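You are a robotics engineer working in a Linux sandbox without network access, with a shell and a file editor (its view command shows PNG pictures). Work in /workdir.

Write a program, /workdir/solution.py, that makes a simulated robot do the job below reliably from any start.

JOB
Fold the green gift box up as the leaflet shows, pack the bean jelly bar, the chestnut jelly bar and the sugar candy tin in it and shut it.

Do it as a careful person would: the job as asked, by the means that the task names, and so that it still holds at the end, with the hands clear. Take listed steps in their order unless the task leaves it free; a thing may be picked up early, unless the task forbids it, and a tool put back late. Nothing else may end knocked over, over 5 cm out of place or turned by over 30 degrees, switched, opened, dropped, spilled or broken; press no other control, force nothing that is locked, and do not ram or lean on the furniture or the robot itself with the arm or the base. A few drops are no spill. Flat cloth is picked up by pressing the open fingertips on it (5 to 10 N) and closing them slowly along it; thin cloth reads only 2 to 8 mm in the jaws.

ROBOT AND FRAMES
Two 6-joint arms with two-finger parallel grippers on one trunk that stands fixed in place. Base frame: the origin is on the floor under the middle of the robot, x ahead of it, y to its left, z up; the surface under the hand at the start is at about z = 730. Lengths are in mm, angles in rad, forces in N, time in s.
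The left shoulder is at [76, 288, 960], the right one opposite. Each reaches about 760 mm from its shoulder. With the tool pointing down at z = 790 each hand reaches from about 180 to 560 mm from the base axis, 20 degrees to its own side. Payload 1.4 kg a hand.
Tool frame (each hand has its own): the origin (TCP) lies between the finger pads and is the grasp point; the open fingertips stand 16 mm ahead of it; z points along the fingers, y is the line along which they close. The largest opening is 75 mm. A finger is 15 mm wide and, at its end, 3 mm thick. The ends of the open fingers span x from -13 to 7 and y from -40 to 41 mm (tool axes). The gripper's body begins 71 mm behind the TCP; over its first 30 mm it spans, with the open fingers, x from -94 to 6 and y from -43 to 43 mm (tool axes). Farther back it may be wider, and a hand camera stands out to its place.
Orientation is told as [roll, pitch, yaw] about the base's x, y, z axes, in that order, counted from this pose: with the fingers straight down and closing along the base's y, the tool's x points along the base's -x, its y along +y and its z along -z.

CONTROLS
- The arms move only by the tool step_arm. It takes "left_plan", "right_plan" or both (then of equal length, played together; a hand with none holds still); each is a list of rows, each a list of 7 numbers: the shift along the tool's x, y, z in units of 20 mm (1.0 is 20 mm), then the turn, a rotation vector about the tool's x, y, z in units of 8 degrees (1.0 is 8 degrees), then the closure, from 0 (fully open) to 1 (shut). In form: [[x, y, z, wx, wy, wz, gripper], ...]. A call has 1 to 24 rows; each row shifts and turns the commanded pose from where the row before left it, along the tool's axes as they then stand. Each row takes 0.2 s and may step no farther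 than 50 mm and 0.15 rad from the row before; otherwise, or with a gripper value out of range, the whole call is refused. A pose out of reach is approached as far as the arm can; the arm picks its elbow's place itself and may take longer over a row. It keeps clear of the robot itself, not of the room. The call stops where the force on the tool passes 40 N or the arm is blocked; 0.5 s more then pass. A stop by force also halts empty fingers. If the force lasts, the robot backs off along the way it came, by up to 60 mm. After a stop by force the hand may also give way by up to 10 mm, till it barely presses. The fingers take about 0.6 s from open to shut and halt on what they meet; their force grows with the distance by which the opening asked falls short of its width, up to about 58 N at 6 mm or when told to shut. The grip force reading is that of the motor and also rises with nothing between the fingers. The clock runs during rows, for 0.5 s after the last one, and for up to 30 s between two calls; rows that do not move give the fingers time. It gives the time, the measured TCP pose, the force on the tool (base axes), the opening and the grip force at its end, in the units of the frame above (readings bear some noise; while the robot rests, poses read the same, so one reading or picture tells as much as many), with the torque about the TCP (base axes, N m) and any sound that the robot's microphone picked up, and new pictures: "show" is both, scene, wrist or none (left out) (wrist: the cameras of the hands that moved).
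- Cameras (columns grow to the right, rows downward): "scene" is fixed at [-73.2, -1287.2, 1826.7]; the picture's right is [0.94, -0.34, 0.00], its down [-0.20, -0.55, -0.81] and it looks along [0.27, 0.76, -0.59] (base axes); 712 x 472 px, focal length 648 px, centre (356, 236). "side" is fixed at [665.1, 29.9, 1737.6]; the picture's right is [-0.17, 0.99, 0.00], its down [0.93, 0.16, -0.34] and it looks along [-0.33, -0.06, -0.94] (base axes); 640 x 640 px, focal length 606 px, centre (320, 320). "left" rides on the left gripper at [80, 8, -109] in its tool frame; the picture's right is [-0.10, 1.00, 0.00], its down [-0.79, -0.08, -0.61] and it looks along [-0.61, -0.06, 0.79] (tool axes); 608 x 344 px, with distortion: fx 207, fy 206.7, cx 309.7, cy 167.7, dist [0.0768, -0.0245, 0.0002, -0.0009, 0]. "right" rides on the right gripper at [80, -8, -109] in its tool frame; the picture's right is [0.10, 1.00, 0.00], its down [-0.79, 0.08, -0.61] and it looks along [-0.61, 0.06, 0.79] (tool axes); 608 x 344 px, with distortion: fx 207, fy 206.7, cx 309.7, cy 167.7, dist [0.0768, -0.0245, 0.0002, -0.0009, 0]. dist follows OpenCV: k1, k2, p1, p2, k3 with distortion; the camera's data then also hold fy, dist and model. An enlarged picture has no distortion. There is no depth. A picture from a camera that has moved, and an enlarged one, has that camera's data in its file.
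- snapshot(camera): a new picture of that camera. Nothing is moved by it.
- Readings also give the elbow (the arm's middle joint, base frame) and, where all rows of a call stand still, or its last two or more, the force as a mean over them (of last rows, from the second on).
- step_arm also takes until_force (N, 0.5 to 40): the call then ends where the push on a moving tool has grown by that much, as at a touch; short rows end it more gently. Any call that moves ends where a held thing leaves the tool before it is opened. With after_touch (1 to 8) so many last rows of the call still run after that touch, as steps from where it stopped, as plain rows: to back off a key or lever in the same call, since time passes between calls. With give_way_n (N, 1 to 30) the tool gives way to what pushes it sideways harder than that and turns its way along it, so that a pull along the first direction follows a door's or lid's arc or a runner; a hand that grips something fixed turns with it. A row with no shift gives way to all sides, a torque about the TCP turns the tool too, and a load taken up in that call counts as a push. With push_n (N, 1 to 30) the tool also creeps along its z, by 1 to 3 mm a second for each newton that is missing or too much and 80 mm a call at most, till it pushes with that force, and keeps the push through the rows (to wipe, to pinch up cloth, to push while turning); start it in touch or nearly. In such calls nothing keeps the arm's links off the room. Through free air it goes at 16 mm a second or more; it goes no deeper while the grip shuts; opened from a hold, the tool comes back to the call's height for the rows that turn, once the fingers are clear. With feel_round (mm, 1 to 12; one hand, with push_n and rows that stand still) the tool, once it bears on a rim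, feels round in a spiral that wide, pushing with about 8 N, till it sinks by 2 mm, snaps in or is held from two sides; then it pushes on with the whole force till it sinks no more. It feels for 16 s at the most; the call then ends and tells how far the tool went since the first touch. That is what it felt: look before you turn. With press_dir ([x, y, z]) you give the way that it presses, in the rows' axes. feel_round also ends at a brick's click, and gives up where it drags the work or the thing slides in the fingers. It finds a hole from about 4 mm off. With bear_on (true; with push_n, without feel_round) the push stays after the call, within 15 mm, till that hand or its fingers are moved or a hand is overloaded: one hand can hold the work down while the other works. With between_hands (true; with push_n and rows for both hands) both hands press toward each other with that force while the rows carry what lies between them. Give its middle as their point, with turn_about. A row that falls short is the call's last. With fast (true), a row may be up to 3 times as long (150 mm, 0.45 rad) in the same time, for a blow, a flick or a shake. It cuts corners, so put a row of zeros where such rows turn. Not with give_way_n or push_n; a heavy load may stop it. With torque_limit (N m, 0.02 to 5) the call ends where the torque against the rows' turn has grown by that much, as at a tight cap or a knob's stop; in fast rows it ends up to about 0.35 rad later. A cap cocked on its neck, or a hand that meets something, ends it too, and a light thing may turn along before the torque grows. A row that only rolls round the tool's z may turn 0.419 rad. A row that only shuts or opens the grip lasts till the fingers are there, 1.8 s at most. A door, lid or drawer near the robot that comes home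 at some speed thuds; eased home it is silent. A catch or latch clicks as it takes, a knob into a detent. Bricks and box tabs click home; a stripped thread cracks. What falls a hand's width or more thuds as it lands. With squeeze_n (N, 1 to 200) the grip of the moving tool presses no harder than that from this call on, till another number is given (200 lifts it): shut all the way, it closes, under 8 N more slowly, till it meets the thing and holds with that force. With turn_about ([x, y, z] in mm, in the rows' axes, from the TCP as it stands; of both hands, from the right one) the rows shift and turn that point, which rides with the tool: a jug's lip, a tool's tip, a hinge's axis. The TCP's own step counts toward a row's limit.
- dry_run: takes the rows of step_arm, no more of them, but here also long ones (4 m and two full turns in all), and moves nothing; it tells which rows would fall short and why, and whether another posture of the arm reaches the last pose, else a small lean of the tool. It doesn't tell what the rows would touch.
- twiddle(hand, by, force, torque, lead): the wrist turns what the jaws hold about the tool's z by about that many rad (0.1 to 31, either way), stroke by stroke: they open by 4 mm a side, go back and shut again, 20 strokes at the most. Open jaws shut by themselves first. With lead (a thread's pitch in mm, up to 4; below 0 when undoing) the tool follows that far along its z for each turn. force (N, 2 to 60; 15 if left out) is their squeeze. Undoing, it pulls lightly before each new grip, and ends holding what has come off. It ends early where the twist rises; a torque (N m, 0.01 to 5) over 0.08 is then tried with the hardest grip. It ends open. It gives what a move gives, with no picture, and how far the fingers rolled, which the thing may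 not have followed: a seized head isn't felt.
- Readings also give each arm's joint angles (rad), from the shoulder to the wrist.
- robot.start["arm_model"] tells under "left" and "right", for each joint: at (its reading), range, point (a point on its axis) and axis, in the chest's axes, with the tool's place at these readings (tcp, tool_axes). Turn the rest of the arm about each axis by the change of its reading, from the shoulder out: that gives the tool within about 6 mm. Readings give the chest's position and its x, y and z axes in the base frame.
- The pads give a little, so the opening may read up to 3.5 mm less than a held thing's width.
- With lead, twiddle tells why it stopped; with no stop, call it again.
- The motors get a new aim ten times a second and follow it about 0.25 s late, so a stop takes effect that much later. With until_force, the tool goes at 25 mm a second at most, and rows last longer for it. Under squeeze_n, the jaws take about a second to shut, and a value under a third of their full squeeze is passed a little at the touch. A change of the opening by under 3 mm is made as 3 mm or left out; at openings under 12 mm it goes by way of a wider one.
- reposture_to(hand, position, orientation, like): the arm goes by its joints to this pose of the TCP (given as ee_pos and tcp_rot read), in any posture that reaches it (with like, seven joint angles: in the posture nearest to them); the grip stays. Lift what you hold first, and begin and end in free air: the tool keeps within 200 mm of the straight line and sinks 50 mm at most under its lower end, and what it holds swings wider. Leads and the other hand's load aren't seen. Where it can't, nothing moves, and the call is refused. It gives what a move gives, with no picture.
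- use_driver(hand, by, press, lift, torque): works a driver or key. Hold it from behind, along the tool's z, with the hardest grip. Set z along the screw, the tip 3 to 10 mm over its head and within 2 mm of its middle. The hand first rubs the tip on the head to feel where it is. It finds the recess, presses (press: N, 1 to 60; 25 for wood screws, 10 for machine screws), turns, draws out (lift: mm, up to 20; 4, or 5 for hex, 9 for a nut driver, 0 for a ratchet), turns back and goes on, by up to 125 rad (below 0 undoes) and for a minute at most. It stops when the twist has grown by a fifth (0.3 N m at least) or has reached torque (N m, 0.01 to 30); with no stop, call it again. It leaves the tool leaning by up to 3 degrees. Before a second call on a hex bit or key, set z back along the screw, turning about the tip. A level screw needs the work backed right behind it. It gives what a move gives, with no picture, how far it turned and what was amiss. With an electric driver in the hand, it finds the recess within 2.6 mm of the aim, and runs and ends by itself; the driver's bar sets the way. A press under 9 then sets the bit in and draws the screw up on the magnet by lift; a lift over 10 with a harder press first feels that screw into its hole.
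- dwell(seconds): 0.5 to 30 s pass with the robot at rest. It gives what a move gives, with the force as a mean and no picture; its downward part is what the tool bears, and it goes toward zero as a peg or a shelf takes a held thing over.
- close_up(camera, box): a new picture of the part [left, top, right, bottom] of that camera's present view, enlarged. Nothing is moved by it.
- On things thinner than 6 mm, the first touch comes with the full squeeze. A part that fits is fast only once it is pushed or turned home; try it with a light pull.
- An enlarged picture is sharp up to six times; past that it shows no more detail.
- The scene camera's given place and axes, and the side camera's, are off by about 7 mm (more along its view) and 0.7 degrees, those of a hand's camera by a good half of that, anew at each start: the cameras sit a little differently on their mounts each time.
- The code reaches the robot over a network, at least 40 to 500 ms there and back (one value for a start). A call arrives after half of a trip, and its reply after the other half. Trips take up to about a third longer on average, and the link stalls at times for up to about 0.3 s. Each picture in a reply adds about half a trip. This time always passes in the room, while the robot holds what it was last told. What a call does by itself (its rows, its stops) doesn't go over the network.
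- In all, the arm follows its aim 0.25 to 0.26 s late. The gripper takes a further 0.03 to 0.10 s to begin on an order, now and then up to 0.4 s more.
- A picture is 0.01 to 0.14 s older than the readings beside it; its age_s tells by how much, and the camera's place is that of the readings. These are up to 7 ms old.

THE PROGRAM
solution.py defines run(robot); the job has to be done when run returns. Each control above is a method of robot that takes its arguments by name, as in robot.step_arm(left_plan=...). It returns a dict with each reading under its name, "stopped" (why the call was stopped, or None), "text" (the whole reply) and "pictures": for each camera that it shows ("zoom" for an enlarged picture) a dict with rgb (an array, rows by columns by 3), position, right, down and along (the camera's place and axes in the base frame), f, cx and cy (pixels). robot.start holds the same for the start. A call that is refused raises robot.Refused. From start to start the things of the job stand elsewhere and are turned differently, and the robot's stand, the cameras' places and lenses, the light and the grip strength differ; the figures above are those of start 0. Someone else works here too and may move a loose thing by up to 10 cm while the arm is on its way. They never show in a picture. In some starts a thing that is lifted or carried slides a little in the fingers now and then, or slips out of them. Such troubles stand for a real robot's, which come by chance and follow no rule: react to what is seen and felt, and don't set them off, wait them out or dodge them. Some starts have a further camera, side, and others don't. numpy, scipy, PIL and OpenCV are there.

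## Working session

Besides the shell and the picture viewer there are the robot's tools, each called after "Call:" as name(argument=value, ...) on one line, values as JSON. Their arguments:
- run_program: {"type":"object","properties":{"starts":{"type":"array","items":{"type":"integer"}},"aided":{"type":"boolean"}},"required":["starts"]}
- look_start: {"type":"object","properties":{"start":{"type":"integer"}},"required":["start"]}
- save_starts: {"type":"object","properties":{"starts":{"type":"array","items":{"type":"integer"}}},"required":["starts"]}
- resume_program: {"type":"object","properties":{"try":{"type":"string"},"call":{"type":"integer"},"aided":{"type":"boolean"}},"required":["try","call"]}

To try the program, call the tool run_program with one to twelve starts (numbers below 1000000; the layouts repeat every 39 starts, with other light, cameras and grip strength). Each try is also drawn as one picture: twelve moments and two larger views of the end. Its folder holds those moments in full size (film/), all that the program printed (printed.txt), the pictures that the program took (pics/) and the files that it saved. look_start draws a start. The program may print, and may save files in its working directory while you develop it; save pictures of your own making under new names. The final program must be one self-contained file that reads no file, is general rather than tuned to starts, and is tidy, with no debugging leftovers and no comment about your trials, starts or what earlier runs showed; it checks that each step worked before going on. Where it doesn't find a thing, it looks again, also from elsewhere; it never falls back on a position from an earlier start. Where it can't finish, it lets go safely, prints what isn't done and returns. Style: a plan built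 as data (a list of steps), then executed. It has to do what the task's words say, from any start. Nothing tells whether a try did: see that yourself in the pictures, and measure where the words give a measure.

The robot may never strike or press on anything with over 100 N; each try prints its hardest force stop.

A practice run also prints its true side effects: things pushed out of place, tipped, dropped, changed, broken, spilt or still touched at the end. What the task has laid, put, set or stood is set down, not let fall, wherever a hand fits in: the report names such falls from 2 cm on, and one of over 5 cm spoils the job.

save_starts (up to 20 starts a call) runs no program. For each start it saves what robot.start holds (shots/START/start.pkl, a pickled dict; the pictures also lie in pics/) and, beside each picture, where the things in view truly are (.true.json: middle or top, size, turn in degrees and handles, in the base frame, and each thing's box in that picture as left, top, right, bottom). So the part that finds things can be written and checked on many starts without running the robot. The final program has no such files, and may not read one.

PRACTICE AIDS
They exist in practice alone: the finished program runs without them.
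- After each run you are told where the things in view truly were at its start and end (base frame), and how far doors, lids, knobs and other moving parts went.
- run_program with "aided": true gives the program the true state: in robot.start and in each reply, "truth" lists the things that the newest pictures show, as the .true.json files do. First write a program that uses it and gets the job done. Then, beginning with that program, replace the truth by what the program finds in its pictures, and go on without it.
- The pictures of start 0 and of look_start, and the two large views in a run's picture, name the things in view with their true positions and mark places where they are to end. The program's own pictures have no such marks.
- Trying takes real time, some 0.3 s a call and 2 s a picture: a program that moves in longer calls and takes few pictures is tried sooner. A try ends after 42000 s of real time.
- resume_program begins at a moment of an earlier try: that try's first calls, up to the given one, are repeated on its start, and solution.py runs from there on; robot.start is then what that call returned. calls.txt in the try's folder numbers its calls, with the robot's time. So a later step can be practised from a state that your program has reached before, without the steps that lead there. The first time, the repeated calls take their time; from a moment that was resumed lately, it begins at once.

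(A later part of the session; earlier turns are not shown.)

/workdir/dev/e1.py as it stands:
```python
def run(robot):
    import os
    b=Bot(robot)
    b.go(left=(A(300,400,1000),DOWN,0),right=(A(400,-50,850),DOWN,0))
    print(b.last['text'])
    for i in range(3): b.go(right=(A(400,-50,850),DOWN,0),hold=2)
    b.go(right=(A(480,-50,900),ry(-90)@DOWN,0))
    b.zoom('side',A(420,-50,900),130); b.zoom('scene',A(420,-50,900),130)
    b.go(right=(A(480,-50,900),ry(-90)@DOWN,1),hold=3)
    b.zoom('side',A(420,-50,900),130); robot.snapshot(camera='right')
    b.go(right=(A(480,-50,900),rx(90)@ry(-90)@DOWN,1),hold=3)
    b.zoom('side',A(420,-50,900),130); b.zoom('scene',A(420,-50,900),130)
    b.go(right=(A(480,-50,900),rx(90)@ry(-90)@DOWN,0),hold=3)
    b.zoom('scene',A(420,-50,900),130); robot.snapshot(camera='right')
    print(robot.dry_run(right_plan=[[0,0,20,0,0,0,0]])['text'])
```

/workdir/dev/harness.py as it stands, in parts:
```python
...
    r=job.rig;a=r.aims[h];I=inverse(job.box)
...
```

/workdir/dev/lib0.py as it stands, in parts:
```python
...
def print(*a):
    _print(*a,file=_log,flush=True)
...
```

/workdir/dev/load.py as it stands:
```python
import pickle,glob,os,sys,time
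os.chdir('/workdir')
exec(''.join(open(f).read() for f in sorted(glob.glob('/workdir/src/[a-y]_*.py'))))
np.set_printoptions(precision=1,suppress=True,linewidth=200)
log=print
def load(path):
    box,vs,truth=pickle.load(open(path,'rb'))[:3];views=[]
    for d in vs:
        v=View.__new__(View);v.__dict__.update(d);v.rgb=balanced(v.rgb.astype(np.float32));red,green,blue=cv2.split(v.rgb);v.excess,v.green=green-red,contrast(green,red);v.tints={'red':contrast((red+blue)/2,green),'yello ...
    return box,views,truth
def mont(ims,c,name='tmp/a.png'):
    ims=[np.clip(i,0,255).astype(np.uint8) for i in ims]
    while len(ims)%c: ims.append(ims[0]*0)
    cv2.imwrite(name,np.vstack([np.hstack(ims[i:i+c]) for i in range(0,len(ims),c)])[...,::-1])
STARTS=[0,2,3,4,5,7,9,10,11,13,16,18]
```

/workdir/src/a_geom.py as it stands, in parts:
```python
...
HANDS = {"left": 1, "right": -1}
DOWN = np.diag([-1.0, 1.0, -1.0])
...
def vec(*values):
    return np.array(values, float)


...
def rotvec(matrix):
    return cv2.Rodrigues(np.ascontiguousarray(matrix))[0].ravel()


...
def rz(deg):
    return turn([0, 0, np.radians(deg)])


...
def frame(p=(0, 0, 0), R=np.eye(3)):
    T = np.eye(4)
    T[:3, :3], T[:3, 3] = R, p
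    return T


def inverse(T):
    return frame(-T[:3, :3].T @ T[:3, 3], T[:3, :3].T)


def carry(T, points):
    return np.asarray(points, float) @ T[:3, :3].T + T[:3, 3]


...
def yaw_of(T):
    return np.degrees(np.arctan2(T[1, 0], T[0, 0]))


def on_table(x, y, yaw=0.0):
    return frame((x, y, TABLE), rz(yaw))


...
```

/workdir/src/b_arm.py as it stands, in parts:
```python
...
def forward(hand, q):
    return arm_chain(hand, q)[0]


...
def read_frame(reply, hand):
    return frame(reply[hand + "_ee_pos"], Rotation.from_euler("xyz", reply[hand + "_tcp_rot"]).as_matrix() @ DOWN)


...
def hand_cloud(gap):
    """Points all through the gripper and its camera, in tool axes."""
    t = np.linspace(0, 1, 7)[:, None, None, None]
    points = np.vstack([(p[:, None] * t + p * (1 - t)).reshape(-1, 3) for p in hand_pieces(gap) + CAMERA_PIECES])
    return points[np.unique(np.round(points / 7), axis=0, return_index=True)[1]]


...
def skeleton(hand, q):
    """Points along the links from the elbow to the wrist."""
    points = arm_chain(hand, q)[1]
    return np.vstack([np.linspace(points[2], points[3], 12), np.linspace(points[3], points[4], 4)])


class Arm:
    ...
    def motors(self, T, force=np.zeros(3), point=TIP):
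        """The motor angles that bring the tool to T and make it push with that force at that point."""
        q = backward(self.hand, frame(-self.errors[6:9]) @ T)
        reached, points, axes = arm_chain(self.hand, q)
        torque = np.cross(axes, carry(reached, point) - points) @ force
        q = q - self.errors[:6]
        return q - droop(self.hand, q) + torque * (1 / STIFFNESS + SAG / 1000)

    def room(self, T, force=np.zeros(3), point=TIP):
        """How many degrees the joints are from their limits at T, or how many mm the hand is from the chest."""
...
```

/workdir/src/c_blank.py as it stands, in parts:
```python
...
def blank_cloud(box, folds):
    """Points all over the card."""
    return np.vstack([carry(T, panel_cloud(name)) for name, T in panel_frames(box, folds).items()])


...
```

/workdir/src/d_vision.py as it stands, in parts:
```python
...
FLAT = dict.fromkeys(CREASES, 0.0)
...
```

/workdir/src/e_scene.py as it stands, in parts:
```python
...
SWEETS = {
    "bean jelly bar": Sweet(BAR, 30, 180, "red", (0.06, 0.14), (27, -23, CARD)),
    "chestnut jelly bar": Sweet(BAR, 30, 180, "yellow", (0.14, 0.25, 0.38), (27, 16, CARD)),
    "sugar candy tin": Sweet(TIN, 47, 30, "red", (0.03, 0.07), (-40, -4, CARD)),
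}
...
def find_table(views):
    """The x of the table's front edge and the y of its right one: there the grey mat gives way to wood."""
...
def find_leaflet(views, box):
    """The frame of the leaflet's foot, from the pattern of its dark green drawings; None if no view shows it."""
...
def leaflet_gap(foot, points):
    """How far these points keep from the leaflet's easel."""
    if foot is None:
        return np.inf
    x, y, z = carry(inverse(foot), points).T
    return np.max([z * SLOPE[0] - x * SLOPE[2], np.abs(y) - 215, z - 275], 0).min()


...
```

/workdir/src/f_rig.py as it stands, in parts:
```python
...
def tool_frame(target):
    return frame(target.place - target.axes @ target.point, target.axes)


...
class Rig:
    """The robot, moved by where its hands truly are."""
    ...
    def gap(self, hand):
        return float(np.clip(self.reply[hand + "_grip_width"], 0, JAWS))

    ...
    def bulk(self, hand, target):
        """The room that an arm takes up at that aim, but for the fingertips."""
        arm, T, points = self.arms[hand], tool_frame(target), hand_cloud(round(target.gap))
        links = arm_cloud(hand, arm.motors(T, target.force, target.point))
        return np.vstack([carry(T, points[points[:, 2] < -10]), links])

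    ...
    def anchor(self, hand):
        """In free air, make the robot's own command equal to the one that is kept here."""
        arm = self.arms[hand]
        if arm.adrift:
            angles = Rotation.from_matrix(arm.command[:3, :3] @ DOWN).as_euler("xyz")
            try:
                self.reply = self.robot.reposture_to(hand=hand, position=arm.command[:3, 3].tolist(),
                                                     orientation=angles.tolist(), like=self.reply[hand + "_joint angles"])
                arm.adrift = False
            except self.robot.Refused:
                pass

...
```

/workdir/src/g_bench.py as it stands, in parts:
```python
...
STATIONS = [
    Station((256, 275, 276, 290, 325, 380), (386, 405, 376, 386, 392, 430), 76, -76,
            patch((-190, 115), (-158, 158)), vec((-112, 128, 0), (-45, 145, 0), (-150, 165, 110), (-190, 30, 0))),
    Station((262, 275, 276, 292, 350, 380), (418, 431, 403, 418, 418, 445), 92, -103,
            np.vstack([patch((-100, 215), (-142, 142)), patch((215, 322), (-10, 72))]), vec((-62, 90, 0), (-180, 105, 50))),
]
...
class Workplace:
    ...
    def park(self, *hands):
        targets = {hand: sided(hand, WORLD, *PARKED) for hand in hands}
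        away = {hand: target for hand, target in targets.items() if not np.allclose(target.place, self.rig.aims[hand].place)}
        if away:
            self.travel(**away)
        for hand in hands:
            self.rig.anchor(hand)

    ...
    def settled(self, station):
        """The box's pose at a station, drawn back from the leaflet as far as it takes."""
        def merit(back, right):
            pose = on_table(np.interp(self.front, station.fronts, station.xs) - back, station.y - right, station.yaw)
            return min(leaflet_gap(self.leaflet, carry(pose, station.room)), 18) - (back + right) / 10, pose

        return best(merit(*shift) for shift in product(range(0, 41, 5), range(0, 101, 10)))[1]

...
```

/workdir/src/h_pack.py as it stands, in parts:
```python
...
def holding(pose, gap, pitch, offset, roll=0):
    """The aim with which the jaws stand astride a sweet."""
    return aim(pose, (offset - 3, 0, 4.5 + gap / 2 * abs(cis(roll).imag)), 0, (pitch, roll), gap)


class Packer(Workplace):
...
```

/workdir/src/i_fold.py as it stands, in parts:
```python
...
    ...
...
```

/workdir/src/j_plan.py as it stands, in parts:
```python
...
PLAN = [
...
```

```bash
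        spread = np.abs(carry(inverse(self.bench) @ self.sweets[name], sweet.shape) - sweet.berth).max(0)
        return (spread - sweet.shape.max(0))[:2].max() < 5.5


E
python3 - <<'E'
s=open('/workdir/dev/old_job.py').read()
def cut(a,b): return s[s.index(a):s.index(b)] if b else s[s.index(a):]
import re
head='''# ---------------------------------------------------------------- folding

'''+cut('# A line on the table','def cis(')+cut('def underside','def sided')+'''class Job(Packer):
    def bent(self, name, least):
        return self.folds[name] >= least

    def stationed(self, index, tolerance):
        """Whether the box lies at that station, to within so many mm and half as many degrees."""
        offset = inverse(self.stations[index]) @ self.box
        return np.hypot(offset[0, 3] / 2, offset[1, 3]) < tolerance and abs(yaw_of(offset)) < tolerance / 2

    def overhangs(self, line, length):
        """Whether an edge so far out from the line juts out over the table's."""
        return carry(self.bench, vec(*line.point, 0) + length * vec(*line.outward, 0))[0] < self.front

    def liftable(self, line, name, length):
        """Whether a finger can get under that flap."""
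        return self.bent(name, 6) or self.overhangs(line, length)

    def place(self, index, wall):
        """Bring the box nearer to that station: by the wall if it stands, else by its face."""
        poses = between(level(self.box), self.stations[index])
        if self.bent("right side", 70):
            self.alone(wall.hand, self.handling(wall, [[pose @ inverse(poses[0]) for pose in poses]]))
        else:
            poses = poses[:len(poses) // 2 + 1] if len(poses) > 9 else poses
            self.slide(poses)
        self.box = poses[-1]

'''
body=cut('    def slide(','    def watch(')+cut('    def work(','    def shift(')+cut('    def rock(',None)
body=re.sub(r'; where\(self, [a-z.]+\)','',body);body=re.sub(r'\n *where\(self, hand\)','',body);body=re.sub(r"\n *log\(.*",'',body)
def rep(a,b):
    global body
    assert body.count(a)==1,a
    body=body.replace(a,b)
rep('''    def slide(self, goal):
        """With a fingertip of each hand on the flat blank, slide and turn it to the goal."""
        poses = between(level(self.box), goal)
        spots = slide_spots(poses)
        paths = {}
        for hand, spot in zip(HANDS, spots):''','''    def slide(self, poses):
        """With a fingertip of each hand on the flat blank, slide and turn it through these poses."""
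        paths = {}
        for hand, spot in zip(HANDS, slide_spots(poses, self.front)):''')
rep('''            paths[hand] = [aim(WORLD, place, 0, (-5, 18 * HANDS[hand]), 0, drag + (0, 0, -5))''','''            paths[hand] = [self.rig.eased(hand, aim(WORLD, place, 0, (-5, 18 * HANDS[hand]), 0, drag + (0, 0, -5)))''')
rep('''        self.box = goal

    def work''','''
    def work''')
rep("(80, 290 * HANDS[holder])","SHOULDERS[holder]")
rep('''        place = carry(self.bench, (*spot, CARD)[:3])
''','''        card += [] if self.leaflet is None else [carry(self.leaflet, LEAFLET)]
        place = carry(self.bench, (*spot, CARD)[:3])
''')
rep('''        def pose(fold, inward, onward, clear=0.0):
            return self.pad(line, underside(length + clear, fold), lean - follow * fold, 64, complex(-inward, onward) * cis(fold))
''','''        jutting = self.overhangs(line, length)

        def pose(fold, inward, onward, clear=0.0):
            lean = 8 - 0.6 * fold
            force = complex(-inward, max(onward, 0) if jutting else onward) * cis(fold)
            return self.pad(line, underside(length + clear, fold) - 7 * jutting * cis(90 - lean), lean, 64, force)
''')
rep("angle, bite=7.0, follow=0.8, lean=8):","angle, bite):")
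rep("def handling(self, wall, thickness, legs, follow=1.0):","def handling(self, wall, legs, follow=1.0):")
rep("thickness - 2.2","CARD - 2.2")
rep("spot, angle, thickness=CARD, follow=0.7):","spot, angle, follow=0.7):")
rep('''        strokes = self.handling(wall, thickness, legs, follow)
        if spot:
            self.work(wall.hand, strokes, spot, [(legs[0][-1] @ self.box, self.folds)], 14)
        else:
            self.alone(wall.hand, strokes)
''','''        self.work(wall.hand, self.handling(wall, legs, follow), spot, [(legs[0][-1] @ self.box, self.folds)], 14)
''')
rep('''        start, overlap = 18 if lifted else self.folds[name], max(13, length / 8)

        def pose(fold, clear=0.0, load=1.0, ground=3.5):''','''        start, overlap, floor = 18 if lifted else self.folds[name], max(13, length / 8), 3.5
        if self.overhangs(line, length):
            scoop, floor = 25, -12

        def pose(fold, clear=0.0, load=1.0, ground=floor):''')
rep("ground = 4.0 + (np.clip","ground = floor + 0.5 + (np.clip")
rep("grounded = entry.place[2] < TABLE + 4","grounded = floor > 0 and entry.place[2] < TABLE + 4")
rep("pose(start, away, 0, 7), entry","pose(start, away, 0, floor + 3.5), entry")
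a=body.index('        self.park(OTHER[line.hand])\n        crown, apart');b=body.index('    def shut(')
body=body[:a]+'''        self.park(OTHER[line.hand])
        self.move(20, **{line.hand: [astride(6, -0.5), astride(6, -0.5), astride(11)]})
        self.seat(line, False)

    def seat(self, line, afresh=True):
        """Pinch the rolled wall while the other hand presses on its crown, then open the pinch: the tabs click home."""
        rig, hand, presser = self.rig, line.hand, OTHER[line.hand]

        def astride(gap, outer, force=0j):
            return self.pad(line._replace(point=(45, line.point[1])), outer - gap + 12j, 0, gap, force, -1)

        place = carry(self.bench, (np.clip(self.front + 24 - self.bench[0, 3], -62, -25), 52, 46))
        force = min(20, SHOULDER_TORQUE / np.linalg.norm(place[:2] - SHOULDERS[presser]))
        pinch, wide = astride(6, -0.5), astride(26, 6.5)
        press = rig.posture(presser, place, -force * UP, np.vstack([rig.bulk(hand, target) for target in (pinch, raised(wide, 56))]))
        if afresh:
            self.travel(**{hand: raised(wide, 56), presser: raised(press, 58)})
            self.move(40, **{hand: [wide, pinch]})
        else:
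            self.move(40, **{hand: [astride(11, CARD / 2), pinch]})
            self.travel(**{presser: raised(press, 58)})
        for _ in range(3):
            self.move(40, {"squeeze_n": 6}, **{hand: [pinch] * 3})
            self.move(40, **{presser: [raised(press, 0), press, press]})
            self.move(40, **{hand: [pinch._replace(force=-10 * UP)] * 4})
            self.move(40, {"squeeze_n": 200}, **{hand: [pinch, wide]})
            if rig.clicks:
                break
            self.move(40, **{presser: [raised(press, 50)]})
        self.move(60, **{hand: [raised(wide, 60)], presser: [raised(press, 60)]})
        if rig.clicks:
            crown = self.at((max(-30, self.front + 30 - self.bench[0, 3]), 51.5, 45), 0, (0, 0), 0, (0, 0, -22))
            self.alone(hand, [Stroke([raised(crown, 58), raised(crown, 0), crown], 40, 8),
                              Stroke([raised(crown, 0), raised(crown, 60)], 60)])

    def rolled(self):
        return self.folds["front wall"] > 70 and self.folds["wall top"] + self.folds["inner wall"] > 135

    def seated(self):
        return self.rig.clicks > 0

'''+body[b:]
body=body.rstrip()+'''

    def is_shut(self):
        return self.folds["back wall"] + self.folds["lid"] > 172


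'''
open('/workdir/src/i_fold.py','w').write(head+body)
E
cat > src/j_plan.py <<'E'
# ---------------------------------------------------------------- the plan
# In the bench frame the box's left side is the far one, its right side the near one, and the lid lies to the right.

# After its action the box is measured from above that y, with guesses at how the folds have changed.
# A step that is not vital is passed over once its tries are spent.
Step = namedtuple("Step", "title done action y guesses tries vital", defaults=[None, (), 4, True])

FAR_SIDE = (Line("left", (81.5, 25), (1, 0), -90, 15), "left side", 41.2)
NEAR_SIDE = (Line("right", (-81.5, -25), (-1, 0), 90, 20), "right side", 41.2)
FAR_WING = (Line("right", (77, -170), (1, 0), 90, 15), "left lid wing", 33)
NEAR_WING = (Line("left", (-77, -156), (-1, 0), -90, 20), "right lid wing", 33)
FLAP = (Line("right", (28, -208.7), (0, -1), 0, 0), "lid flap", 32.6)
BACK_WALL = (Line("right", (15, -59.2), (0, -1), 0, 0), "back wall", 149.5)
FRONT_WALL = Line("left", (0, 59.1), (0, 1), 0, 0)
HANDLE = Line("left", (-82, 20), (-1, 0), -90, 15)


def anywhere(name, low, high):
    return [{name: angle} for angle in range(low, high + 1, 4)]


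ROLLED = [{"front wall": wall, "wall top": bend / 2, "inner wall": bend / 2}
          for wall, bend in [(90, 180), (90, 160), *product(range(10, 91, 10), range(0, 141, 20))]]
CLOSED = [{"back wall": wall, "lid": lid} for wall, lid in product(range(90, 29, -6), range(90, -1, -10))]


def tidy(station):
    return Step("move the sweets out of the way", call("way_clear", station), call("set_aside", station), tries=8, vital=False)


def lay(station, tolerance):
    return Step("lay the box within reach", call("stationed", station, tolerance), call("place", station, HANDLE),
                -45, tries=7, vital=False)


def loosen(flap, action, y):
    return Step(f"loosen the {flap[1]}", call("liftable", *flap), action, y, anywhere(flap[1], 0, 24))


def fold(name, least, action, y):
    return Step(f"fold the {name}", call("bent", name, least), action, y, anywhere(name, -16 * ("ear" in name), 116))


FIND_SWEETS = [Step(f"find the {name}", call("knows", name), call("seek", name)) for name in SWEETS]

# Each stage is a list of steps; the first of them that is not done is the next to be taken.
PLAN = [
    [Step("find the box", call("surveyed"), call("survey"))],
    [*FIND_SWEETS, tidy(0), lay(0, 6)],
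    [tidy(0), lay(0, 14),
     loosen(FAR_SIDE, call("heave", Line("right", (81.5, -12), (-1, 0), 90, 20), 204.2, (110, 12), 42, 7), 0),
     loosen(NEAR_SIDE, call("heave", Line("left", (-81.5, 12), (1, 0), -90, 3), 203.2, (-110, -12), 42, 4), 0),
     fold("left side", 80, call("sweep", *FAR_SIDE, 135, (0, -25), 148, 8), 0),
     fold("right side", 80, call("sweep", *NEAR_SIDE, 135, (0, 25), 148, 8), 0)],
    [tidy(0), lay(0, 14),
     *(fold(f"{side} {end} ear", 72, call("tuck", hand, f"{side} {end} ear", spot, 148, 6), 0)
       for end, hand, spot in (("front", "left", (0, -80)), ("back", "right", (0, 85))) for side in HANDS)],
    [tidy(0), lay(0, 14),
     Step("loosen the front wall", call("bent", "front wall", 5),
          call("rock", Line("right", (-82, -35), (-1, 0), 90, 30), "front wall", (-10, 76), 46), 0, anywhere("front wall", 0, 32)),
     fold("left side", 84, call("sweep", *FAR_SIDE, 40, (0, -35), 98), 0)._replace(tries=2, vital=False),
     fold("right side", 84, call("sweep", *NEAR_SIDE, 40, (0, 35), 98), 0)._replace(tries=2, vital=False),
     Step("roll the front wall in", call("rolled"), call("roll", FRONT_WALL, (0, -45)), 0, ROLLED),
     Step("seat the tabs", call("seated"), call("seat", FRONT_WALL), 0, ROLLED)],
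    [tidy(1), lay(1, 6)],
    [tidy(1), lay(1, 14),
     loosen(FAR_WING, call("heave", Line("left", (77, -156), (-1, 0), -90, 25), 187, (99, -182), 46, 6), -90),
     loosen(NEAR_WING, call("rock", Line("left", (53, -55.8), (0, 1), 0, 0), "right lid wing", (-100, -172), 48, 1), -90),
     fold("left lid wing", 88, call("sweep", *FAR_WING, 110, (-30, -125), 156, 8), -90),
     fold("right lid wing", 88, call("sweep", *NEAR_WING, 110, (15, -194), 152, 8), -90)],
    [tidy(1), lay(1, 14),
     Step("loosen the back wall", call("lid_lifted"),
          call("rock", Line("left", (-82, 30), (-1, 0), -90, 30), "back wall", (-5, -75), 48), -90, anywhere("back wall", 0, 24)),
     fold("lid flap", 52, call("sweep", *FLAP, 175, (-22, -152), 125, 3, 55, 40), -90),
     fold("back wall", 25, call("sweep", *BACK_WALL, 200, (-10, 10), 86, 3, 45, 35), 0)],
    [*FIND_SWEETS, *(Step(f"pack the {name}", call("packed", name), call("pack", name), tries=6) for name in SWEETS)],
    [Step("shut the box", call("is_shut"), call("shut", Line("right", (0, -59.2), (0, -1), 0, 0)), 0, CLOSED)],
]


def take(job, step):
    """Act, then measure the result; a move that is cut short ends with the hands taken away."""
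    for action in [step.action] + [call("watch", step.y, step.guesses)] * (step.y is not None):
        try:
            action(job)
        except Halted:
            job.let_go()


def complete(job, stage):
    """Work through a stage; returns the step that could not be done, if there is one."""
    tries = Counter()
    while True:
        step = next((step for step in stage if (step.vital or tries[step.title] < step.tries) and not step.done(job)), None)
        if step is None or tries[step.title] == step.tries:
            return step
        tries[step.title] += 1
        take(job, step)


def run(robot):
    job = Job(robot)
    failed = next(filter(None, (complete(job, stage) for stage in PLAN)), None)
    job.let_go()
    print(f"Not done: could not {failed.title}, nor do what follows." if failed else "The box is folded, packed and shut.")
E
python3 - <<'E'
s=open('/workdir/src/i_fold.py').read()
s=s.replace('''    def place(self, index''','''    def lid_lifted(self):
        """Whether a finger can get under the lid's flap."""
        return carry(panel_frames(frame(), self.folds)["lid flap"], (241, 0, 0))[2] > 8

    def place(self, index''')
open('/workdir/src/i_fold.py','w').write(s)
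E
cat > dev/harness.py <<'E'


# ---- dev harness
import pickle, base64, time, traceback
np.set_printoptions(precision=1,suppress=True,linewidth=200)
_log=open('log.txt','w')
def log(*a): print(*a,file=_log,flush=True)
SHORT={'left side':'LS','right side':'RS','left front ear':'LFE','right front ear':'RFE','left back ear':'LBE','right back ear':'RBE','front wall':'FW','wall top':'WT','inner wall':'IW','back wall':'BW','lid':'LID','lid flap':'FLAP','left lid wing':'LW','right lid wing':'RW'}
STD=('t:','stops so far','left_','right_','left joints','right joints','chest','truth','picture','Picture')
ZOOM=False;JOB=None;ZOOMS=()
class Spy:
    n=0;truth={};fresh={}
    def __init__(s,r): s._r=r;s.start=r.start;s.Refused=r.Refused
    def __getattr__(s,k):
        def f(**kw):
            try: r=getattr(s._r,k)(**kw)
            except s.Refused as e: log('   !! refused',k,str(e)[:200]);raise
            if k!='dry_run': Spy.n+=1
            if k not in('snapshot','close_up'):
                for l in r['text'].split('\n'):
                    if not l.startswith(STD): log('   !!',Spy.n,l[:200])
            for t in r.get('truth') or []: Spy.truth[t['name']]=t;Spy.fresh[t['name']]=Spy.n
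            return r
        return f
def show(views,fit):
    ims=[]
    fr=panel_frames(fit.box,fit.folds)
    for v,c in zip(views,fit.cameras):
        im=cv2.resize(np.clip(v.rgb*1.25,0,255).astype(np.uint8),None,fx=2,fy=2,interpolation=cv2.INTER_CUBIC);e=match_edges(v,c,fr,3)
        for q,o in zip(v.project(e.point),e.found&(abs(e.offset)<1.2)): cv2.circle(im,tuple(np.round(q*2+.5).astype(int)),1,(255,255,0) if o else (255,0,0),-1)
        cv2.putText(im,str(Spy.n),(210,30),0,1,(255,0,255),2);ims.append(im[:560,200:1016])
    cv2.imwrite(f'look_{Spy.n:03d}.jpg',np.hstack(ims)[...,::-1])
    tr=lambda n:Spy.truth['green gift box '+n]['now'] if Spy.fresh.get('green gift box '+n,-9)>=Spy.n-len(views) else None
    b=Spy.truth.get('green gift box')
    log(f'  look {Spy.n} {fit.hits.sum()}/{fit.misses.sum()}',fit.box[:2,3].round(),round(yaw_of(fit.box)),b and f"d{(fit.box[:2,3]-b['centre'][:2]).round()}{wrap(yaw_of(fit.box)-b['yaw']-90):.0f} t{b['tilt']}",' '.join(f"{SHORT[n]}{a:.0f}"+(f"({tr(n):.0f})" if tr(n) is not None and abs(tr(n)-a)>2.5 else '') for n,a in fit.folds.items() if abs(a)>2.5 or abs(tr(n) or 0)>2.5))
def pack_views(views): return [{**v.__dict__,'rgb':np.clip(v.rgb+.5,0,255).astype(np.uint8),'excess':0,'green':0,'tints':0,'clear':v.clear>.99} for v in views]
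_track=track_blank
def track_blank(views,box,folds,guesses):
    fit=_track(views,box,folds,guesses);show(views,fit)
    import gzip;pickle.dump((box,pack_views(views),{n:t for n,t in Spy.truth.items()},folds,guesses),gzip.open(f'v_{Spy.n:03d}.pkl','wb',1))
    return fit
def where(job,h):
    r=job.rig;a=r.aims[h];I=inverse(job.box)
    return f"{h[0]} at {carry(I,carry(r.tool(h),a.point)).round()} aim {carry(I,a.place).round()} f{(I[:3,:3]@a.force).round()} F{(I[:3,:3]@r.reply[h+'_contact_force']).round()} g{r.gap(h):.0f}"
_move=Workplace.move
def move(self,speed,options=None,**paths):
    _move(self,speed,options,**paths)
    if speed<160:
        log('      .',Spy.n,' | '.join(where(self,h) for h in paths))
        if ZOOM: zoom(self)
Workplace.move=move
_inspect=Packer.inspect
def inspect(self,hand,name):
    v=Rig.view;got=[]
    Rig.view=lambda *a:got.append(v(*a)) or got[-1]
    try: _inspect(self,hand,name)
    finally:
        Rig.view=v;cv2.imwrite(f'look_{Spy.n:03d}.jpg',got[0].rgb[...,::-1])
    t=Spy.truth.get(name);p=self.sweets[name]
    log('  sweet',Spy.n,name[:5],p[:2,3].round(),round(yaw_of(p)),'bench',carry(inverse(self.bench),p[:3,3])[:2],t and (p[:2,3]-t['centre'][:2],round(wrap(yaw_of(p)-t['yaw'],180)),t['tilt'],t['centre'][2]))
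Packer.inspect=inspect
_init=Halted.__init__
def _halt(s,*a): _init(s,*a);log('   HALT',Spy.n,*a)
Halted.__init__=_halt
_take=take
def take(job,step):
    global ZOOM
    log(f"> {step.title} @{Spy.n} t{job.rig.reply['t']:.0f}");ck(job);ZOOM=step.title.startswith(ZOOMS)
    _take(job,step)
    if step.title=='find the box' and job.box is not None:
        log('  table',job.front,job.right,'leaflet',job.leaflet is not None and (job.leaflet[:2,3],round(yaw_of(job.leaflet))),'box',job.box[:2,3].round(),round(yaw_of(job.box)),'stations',[p[:2,3] for p in job.stations],[p[:2,3].round() for p in job.sweets.values()])
def ck(job):
    rig=dict(job.rig.__dict__)
    rig['arms']={h:dict(a.__dict__) for h,a in rig['arms'].items()};rig['aims']={h:tuple(a) for h,a in rig['aims'].items()};rig['reply']={k:v for k,v in rig['reply'].items() if k not in('pictures','truth')};rig.pop('robot')
    pickle.dump((Spy.n,rig,{k:v for k,v in job.__dict__.items() if k!='rig'}),open(f'ck_{Spy.n:03d}.pkl','wb'))
def begin(robot):
    if not CK: job=Job(Spy(robot));job.stage=0;return job
    import zlib
    Spy.n,rig,d=pickle.loads(zlib.decompress(base64.b64decode(CK)))
    sp=Spy(robot);sp.start=dict(rig['reply'],pictures={h:dict(position=[0,0,0],right=[1,0,0],down=[0,1,0],along=[0,0,1]) for h in HANDS})
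    job=Job(sp);job.__dict__.update(d)
    for h,a in rig.pop('arms').items(): job.rig.arms[h].__dict__.update(a)
    rig['aims']={h:Aim(*a) for h,a in rig['aims'].items()};job.rig.__dict__.update(rig)
    if type(robot).__name__=='Mock': robot.attach(job)
    return job
def stages(job,last=99):
    try:
        for job.stage in range(job.stage,min(last+1,len(PLAN))):
            f=complete(job,PLAN[job.stage])
            if f: log('FAILED',f.title);print('FAILED',f.title);break
    except Exception: log(traceback.format_exc());print('CRASH')
    ck(job);log(f"END @{Spy.n} t{job.rig.reply['t']:.0f}")
    if job.box is not None: zoom(job)
_cams={}
def zoom(job,cam='scene',at=(0,0,30),half=170):
    if cam not in _cams: _cams[cam]=View(job.rig.robot.snapshot(camera=cam)['pictures'][cam])
    v=_cams[cam];P=carry(job.box,at);uv=v.pixels(P);k=half*v.focal[0]/carry(inverse(v.camera),P)[2];H,W=v.clear.shape
    r=job.rig.robot.close_up(camera=cam,box=[int(max(0,uv[0]-k)),int(max(0,uv[1]-k*.7)),int(min(W,uv[0]+k)),int(min(H,uv[1]+k*.7))])
    im=r['pictures']['zoom']['rgb'][...,::-1].copy();cv2.putText(im,str(Spy.n),(10,30),0,1,(255,0,255),2);cv2.imwrite(f'look_{Spy.n:03d}.jpg',im)
    b=Spy.truth.get('green gift box')
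    log('  zoom',Spy.n,b and (b['centre'],b['yaw']+90,b['tilt']),' '.join(f"{SHORT[n[15:]]}{t['now']:.0f}" for n,t in Spy.truth.items() if abs(t.get('now',0))>1.5 and Spy.fresh[n]==Spy.n))
ang=lambda n:Spy.truth['green gift box '+n]['now']
E
cat > l.sh <<'E'
#!/bin/bash
# l.sh DIR [panels to hide, e.g. 'LFE|RFE'] ; V=1 shows moves too
{ [ -n "$V" ] && cat runs/$1/log.txt || grep -v '^      \.' runs/$1/log.txt; } | sed -E "s/ (${2:-XX})-?[0-9]+(\(-?[0-9]+\))?//g; s/\.0([],])/\1/g; s/\.([] ,])/\1/g; s/array//g; s/\[ +/[/g; s/([^ ]) +/\1 /g"
E
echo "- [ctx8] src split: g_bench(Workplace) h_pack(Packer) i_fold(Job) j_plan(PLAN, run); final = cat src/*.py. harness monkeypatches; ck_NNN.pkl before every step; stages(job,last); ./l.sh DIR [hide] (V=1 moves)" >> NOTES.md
cat > dev/all.py <<'E'
def run(robot):
    stages(begin(robot))
E
./mk.sh dev/all.py && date
```

```text
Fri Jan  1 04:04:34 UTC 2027
```

```bash
cd /workdir && nproc && cat > tmp/t2.py <<'E'
exec(open('/workdir/dev/load.py').read())
out={}
for s in STARTS:
    box,views,truth=load(f'runs/069_start{s}/views.pkl');b=truth['green gift box']
    if box is None: box=on_table(*b['centre'][:2],b['yaw']+90)
    G=frame(box[:3,3]-vec(*b['centre'][:2],730))
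    f,r=find_table(views);L=find_leaflet([views[k] for k in (2,3,4,8)],box)
    if s==16: L=on_table(482,368,-4)
    print(s,f,r,None if L is None else (L[:2,3],round(yaw_of(L))))
    out[s]=(box,f,r,L,{n:G@on_table(*truth[n]['centre'][:2],truth[n]['yaw']) for n in SWEETS})
pickle.dump(out,open('tmp/scenes.pkl','wb'))
E
python3 tmp/t2.py
cat > dev/mock.py <<'E'
# offline kinematic check of the whole plan: mock.py START [first stage] [last] [front=..]
import os,sys,pickle,glob,time
exec(''.join(open(f).read() for f in sorted(glob.glob('/workdir/src/[a-y]_*.py'))))
np.set_printoptions(precision=0,suppress=True,linewidth=200)
S=int(sys.argv[1]);opt=dict(a.split('=') for a in sys.argv[2:])
box,front,right,leaflet,sweets=pickle.load(open('/workdir/tmp/scenes.pkl','rb'))[S];front=float(opt.get('front',front))
msg={};ENV=[[],[]]
def worst(k,v,*x):
    if v<msg.get(k,(1e9,))[0]: msg[k]=(round(v),*x)
class Mock:
    class Refused(Exception): pass
    start=pickle.load(open(f'/workdir/shots/{S}/start.pkl','rb'));t=0;g=dict(left=75,right=75);name=None
    def rep(s):
        r=dict(t=s.t,text='t:'+' click'*('roll' in step.title),stopped=None)
        for h in HANDS:
            a=job.rig.aims[h];T=forward(h,job.rig.arms[h].motors(tool_frame(a)))
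            r.update({h+'_ee_pos':T[:3,3],h+'_tcp_rot':Rotation.from_matrix(T[:3,:3]@DOWN).as_euler('xyz'),h+'_grip_width':max(a.gap,SWEETS[s.name].width if s.name else 0),h+'_contact_force':-a.force,h+'_joint angles':[0]*7})
        return r
    def step_arm(s,**kw):
        n=len(kw.get('left_plan') or kw['right_plan']);assert n<=24;s.t+=.2*n+.7;rig=job.rig
        sw=[carry(p,SWEETS[k].shape) for k,p in job.sweets.items() if k!=s.name];tree=cKDTree(np.vstack(sw))
        for t in np.linspace(.1,1,8):
            C={};SK={}
            for h in HANDS:
                a=TR[h][min(len(TR[h])-1,int(t*len(TR[h])))] if h+'_plan' in kw else rig.aims[h]
                T=tool_frame(a);P=carry(T,hand_cloud(round(a.gap)));q=rig.arms[h].motors(T,a.force,a.point)
                if rig.room(h,a)<-1: worst(h[0]+'q',rig.room(h,a),np.degrees(q),a.place)
                z=P[hand_cloud(round(a.gap))[:,2]<-30][:,2].min()-730
                if z<10: worst(h[0]+'table',z)
                C[h]=rig.bulk(h,a);SK[h]=skeleton(h,q)
                if (d:=leaflet_gap(leaflet,np.vstack([P,C[h]])))<15: worst(h[0]+'leaf',d)
                if (d:=tree.query(P)[0].min())<(3 if s.name else 10): worst(h[0]+'sweet',d)
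                if s.name:
                    B=blank_cloud(job.box,job.folds);B=B[B[:,2]>738]
                    if len(B) and (d:=cKDTree(B).query(P)[0].min())<5: worst(h[0]+'card',d,a.place)
                elif k>1 and 'lay' not in step.title: ENV[k>5].append(carry(inverse(job.box),np.vstack([P,C[h]])))
            if (d:=cKDTree(SK['left']).query(SK['right'])[0].min())<150: worst('skel',d)
            if (d:=cKDTree(C['left']).query(C['right'],distance_upper_bound=15)[0].min())<10: worst('hands',d)
        return s.rep()
    def dwell(s,seconds): s.t+=seconds;return s.rep()
    def reposture_to(s,**kw): return s.rep()
TR={};_rows=Rig.rows
def rows(self,hand,targets): TR[hand]=targets;return _rows(self,hand,targets)
Rig.rows=rows
_eased=Rig.eased
def eased(self,h,a):
    b=_eased(self,h,a);d=np.degrees(np.linalg.norm(rotvec(a.axes.T@b.axes)))
    if d>6 and a.place[2]<790 and not m.name: worst(h[0]+'eased',-d)
    return b
Rig.eased=eased
def _look(self,hands,guesses=()):
    t=step.title;n=t.split('the ')[-1]
    if t.startswith('loosen'): self.folds[n]=6 if n=='back wall' else 13
    if t.startswith('fold'): self.folds[n]={'lid flap':65,'back wall':38}.get(n,95 if 'wing' in n else 86);self.folds['lid']=6*(n=='back wall')
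    if t.startswith('roll'): self.folds.update(ROLLED[0])
Job.look=_look
_tr=Packer.transfer
def transfer(self,hand,name,goal,period):
    m.name=name;a=self.sweets[name];self.put=None;_tr(self,hand,name,goal,period);m.name=None
    take,put,hold=self.put;self.sweets[name]=tool_frame(put)@inverse(tool_frame(holding(frame(),0,*hold)))
    msg['mv']=(name[:4],hand[0],a[:2,3],goal[:2,3],hold,np.degrees(Rotation.from_matrix(take.axes@DOWN).as_euler('XYZ')),round(yaw_of(self.sweets[name])),'via',self.via)
Packer.transfer=transfer;Packer.inspect=lambda *a:0
_pa=Packer.passage
def passage(self,hand,name,*a): self.put=a;p=_pa(self,hand,name,*a);self.via=p[1].place-(0,0,734.5);return p
Packer.passage=passage
m=Mock();job=Job(m);step=PLAN[0][0];k=0
job.box,job.front,job.right,job.leaflet,job.sweets,job.in_sight=box,front,right,leaflet,sweets,True
job.stations=[job.settled(s) for s in STATIONS];job.park(*HANDS)
print('==',S,'front',front,'stations',[p[:2,3] for p in job.stations])
_take=take
def take(job,st):
    global step
    step=st;msg.clear();t=time.process_time();_take(job,st)
    if msg or 'v' in opt: print(f'{st.title[:22]:22} t{m.t:.0f} cpu{time.process_time()-t:.0f}',str(msg).replace('array','').replace("'",'').replace('.','').replace(', ',' ').replace('  ',' ').replace(',)',')').replace('([','[').replace('])',']'))
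for k,stage in enumerate(PLAN):
    if k>int(opt.get('last',99)): break
    f=complete(job,stage)
    if f: print('FAILED',f.title);break
print('t',round(m.t));pickle.dump([np.vstack(e) for e in ENV if e],open(f'/workdir/tmp/env{S}.pkl','wb'))
E
export OMP_NUM_THREADS=1 OPENBLAS_NUM_THREADS=1; time (python3 dev/mock.py 7 v=1 > tmp/m7.txt 2>&1 & python3 dev/mock.py 16 > tmp/m16.txt 2>&1 & python3 dev/mock.py 10 > tmp/m10.txt 2>&1 ; wait); cat tmp/m7.txt tmp/m16.txt tmp/m10.txt
```

```text
2
0 266.0 -446.0 (array([644., 224.]), 4)
2 154.0 -298.0 (array([532., 344.]), 4)
3 302.0 -306.0 (array([700., 380.]), 0)
4 186.0 -350.0 (array([588., 320.]), 0)
5 294.0 -250.0 (array([668., 368.]), -4)
7 202.0 -454.0 (array([612., 224.]), 0)
9 130.0 -306.0 (array([532., 356.]), 0)
10 358.0 -298.0 None
11 150.0 -450.0 (array([524., 212.]), 0)
13 194.0 -246.0 (array([588., 416.]), 8)
16 158.0 -302.0 (array([482., 368.]), -4)
18 346.0 -246.0 (array([764., 452.]), 4)
== 7 front 202.0 stations [array([386.,  76.]), array([418.,  92.])]
move the sweets out of t24 cpu1 {mv: (bean l [511 124] [462 361] (0 0) [-0 0 68] 0 via [485 241  8])}
move the sweets out of t44 cpu1 {mv: (ches l [281 44] [270 313] (15 0) [-4 14 17] 0 via [273 178  8])}
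lay the box within rea t62 cpu0 {}
loosen the left side   t90 cpu1 {}
loosen the right side  t118 cpu1 {skel: (121)}
fold the left side     t159 cpu1 {}
fold the right side    t202 cpu1 {}
fold the left front ea t232 cpu1 {}
fold the right front e t262 cpu1 {}
fold the left back ear t294 cpu1 {reased: (-25)}
fold the right back ea t324 cpu1 {}
loosen the front wall  t352 cpu1 {}
roll the front wall in t430 cpu2 {}
lay the box within rea t452 cpu0 {}
loosen the left lid wi t479 cpu1 {}
loosen the right lid w t508 cpu1 {}
fold the left lid wing t549 cpu1 {}
fold the right lid win t591 cpu1 {}
loosen the back wall   t620 cpu1 {}
fold the lid flap      t654 cpu1 {}
fold the back wall     t686 cpu1 {}
pack the bean jelly ba t711 cpu1 {mv: (bean l [462 361] [439 64] (0 0) [-0 0 0] -13 via [448 213 50])}
pack the chestnut jell t733 cpu1 {mv: (ches l [270 313] [448 102] (0 20) [-0 0 0] -13 via [376 205 50])}
pack the sugar candy t t763 cpu2 {mv: (suga r [ 308 -317] [378 97] (-12 0) [ 7 -10 37] -13 via [ 340 -110 136])}
shut the box           t817 cpu1 {}
shut the box           t870 cpu1 {}
shut the box           t923 cpu1 {}
shut the box           t976 cpu1 {}
FAILED shut the box
t 976
== 16 front 158.0 stations [array([351.,  56.]), array([418.,  -8.])]
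move the sweets out of t22 cpu2 {mv: (suga r [ 350 -218] [ 270 -264] (0 0) [ -0  0 -14] 60 via [ 308 -242  8])}
fold the left side     t133 cpu1 {lleaf: (-1)}
fold the right side    t176 cpu1 {reased: (-10)}
fold the left front ea t205 cpu1 {lleaf: (-19)}
fold the right front e t235 cpu1 {leased: (-25)}
fold the left back ear t267 cpu1 {reased: (-15)}
fold the right back ea t296 cpu1 {reased: (-10)}
loosen the right lid w t479 cpu1 {leased: (-20)}
pack the bean jelly ba t683 cpu1 {lq: (-11 [-41 82 14 83  5 29] [436 -36 773]) lcard: (3 [436 -36 738]) mv: (bean l [241 302] [439 -36] (15 0) [-10 23 -29] -13 via [337 134 56])}
pack the chestnut jell t708 cpu1 {lleaf: (15) mv: (ches l [401 359] [448  2] (0 0) [-0 0 9] -13 via [422 180 49])}
pack the sugar candy t t738 cpu2 {mv: (suga r [ 270 -264] [378 -3] (0 0) [-0 0 60] -13 via [286 -24 114])}
shut the box           t790 cpu1 {lleaf: (-47)}
shut the box           t843 cpu1 {lleaf: (-47)}
shut the box           t895 cpu1 {lleaf: (-47)}
shut the box           t947 cpu1 {lleaf: (-47)}
FAILED shut the box
t 947
== 10 front 358.0 stations [array([415.,  76.]), array([425.,  92.])]
move the sweets out of t23 cpu1 {mv: (bean l [508 284] [501 365] (0 0) [ -0  0 -82] 0 via [503 326  8])}
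move the sweets out of t44 cpu1 {mv: (suga r [ 518 -166] [ 508 -204] (0 0) [-0 0 1] 0 via [ 510 -185  8])}
fold the left back ear t279 cpu1 {reased: (-30)}
pack the bean jelly ba t670 cpu1 {mv: (bean l [501 365] [446 64] (0 0) [-0 0 0] -13 via [471 215 50])}
pack the chestnut jell t692 cpu1 {mv: (ches l [601 258] [455 102] (0 0) [ -3 -10 74] -13 via [526 179 53])}
pack the sugar candy t t719 cpu2 {rcard: (3 [525 -66 783]) mv: (suga r [ 508 -204] [385 97] (-12 0) [ -0 -12  0] -13 via [537 20 49])}
FAILED shut the box
t 931
real	0m38.281s
user	1m12.517s
sys	0m1.527s
```

```bash
cd /workdir && cat > tmp/t3.py <<'E'
exec(open('/workdir/dev/load.py').read())
E=pickle.load(open('tmp/env7.pkl','rb'))
for e,st in zip(E,STATIONS):
    e=np.vstack([e,blank_cloud(frame(),FLAT if st is STATIONS[0] else {**FLAT,'left side':90,'front wall':90,'left front ear':90,'wall top':90,'inner wall':90})]);e=e[e[:,2]<280];w=e@rz(st.yaw).T;d=w[:,0]-w[:,2]*.577
    print('station')
    for y in range(-120,300,30):
        m=(w[:,1]>y)&(w[:,1]<=y+30)
        if m.any(): k=np.where(m)[0][d[m].argmax()];print(y+30,round(d[k]),e[k].round())
E
python3 tmp/t3.py
```

```text
station
-90 139 [146. 108.   2.]
-60 132 [ 92. 114.   2.]
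-30 135 [ 80. 120.   2.]
0 129 [ 56. 120.   2.]
30 146 [ 25. 199.  91.]
60 163 [ -6. 224.  92.]
90 174 [-28. 246. 100.]
120 166 [-51. 247. 105.]
150 137 [-61. 255. 166.]
180 127 [-111.  212.   88.]
210 95 [-142.  184.   85.]
240 9 [-221.   95.   52.]
270 9 [-235.   95.   46.]
300 -1 [-244.  139.  134.]
station
-90 72 [ 70. 148.  98.]
-60 78 [ 41. 148.  98.]
-30 85 [ 12. 148.  98.]
0 81 [-16.  82.   4.]
30 87 [-46.  82.   4.]
60 89 [-52.  82.   4.]
90 62 [-112.   95.   96.]
120 96 [-156.  142.  134.]
150 113 [-184.  136.  106.]
180 114 [-190.  136.  107.]
210 114 [-217.  138.  120.]
240 121 [-250.  136.  117.]
270 104 [-278.  129.  146.]
300 -138 [-264.  -58.  245.]
```

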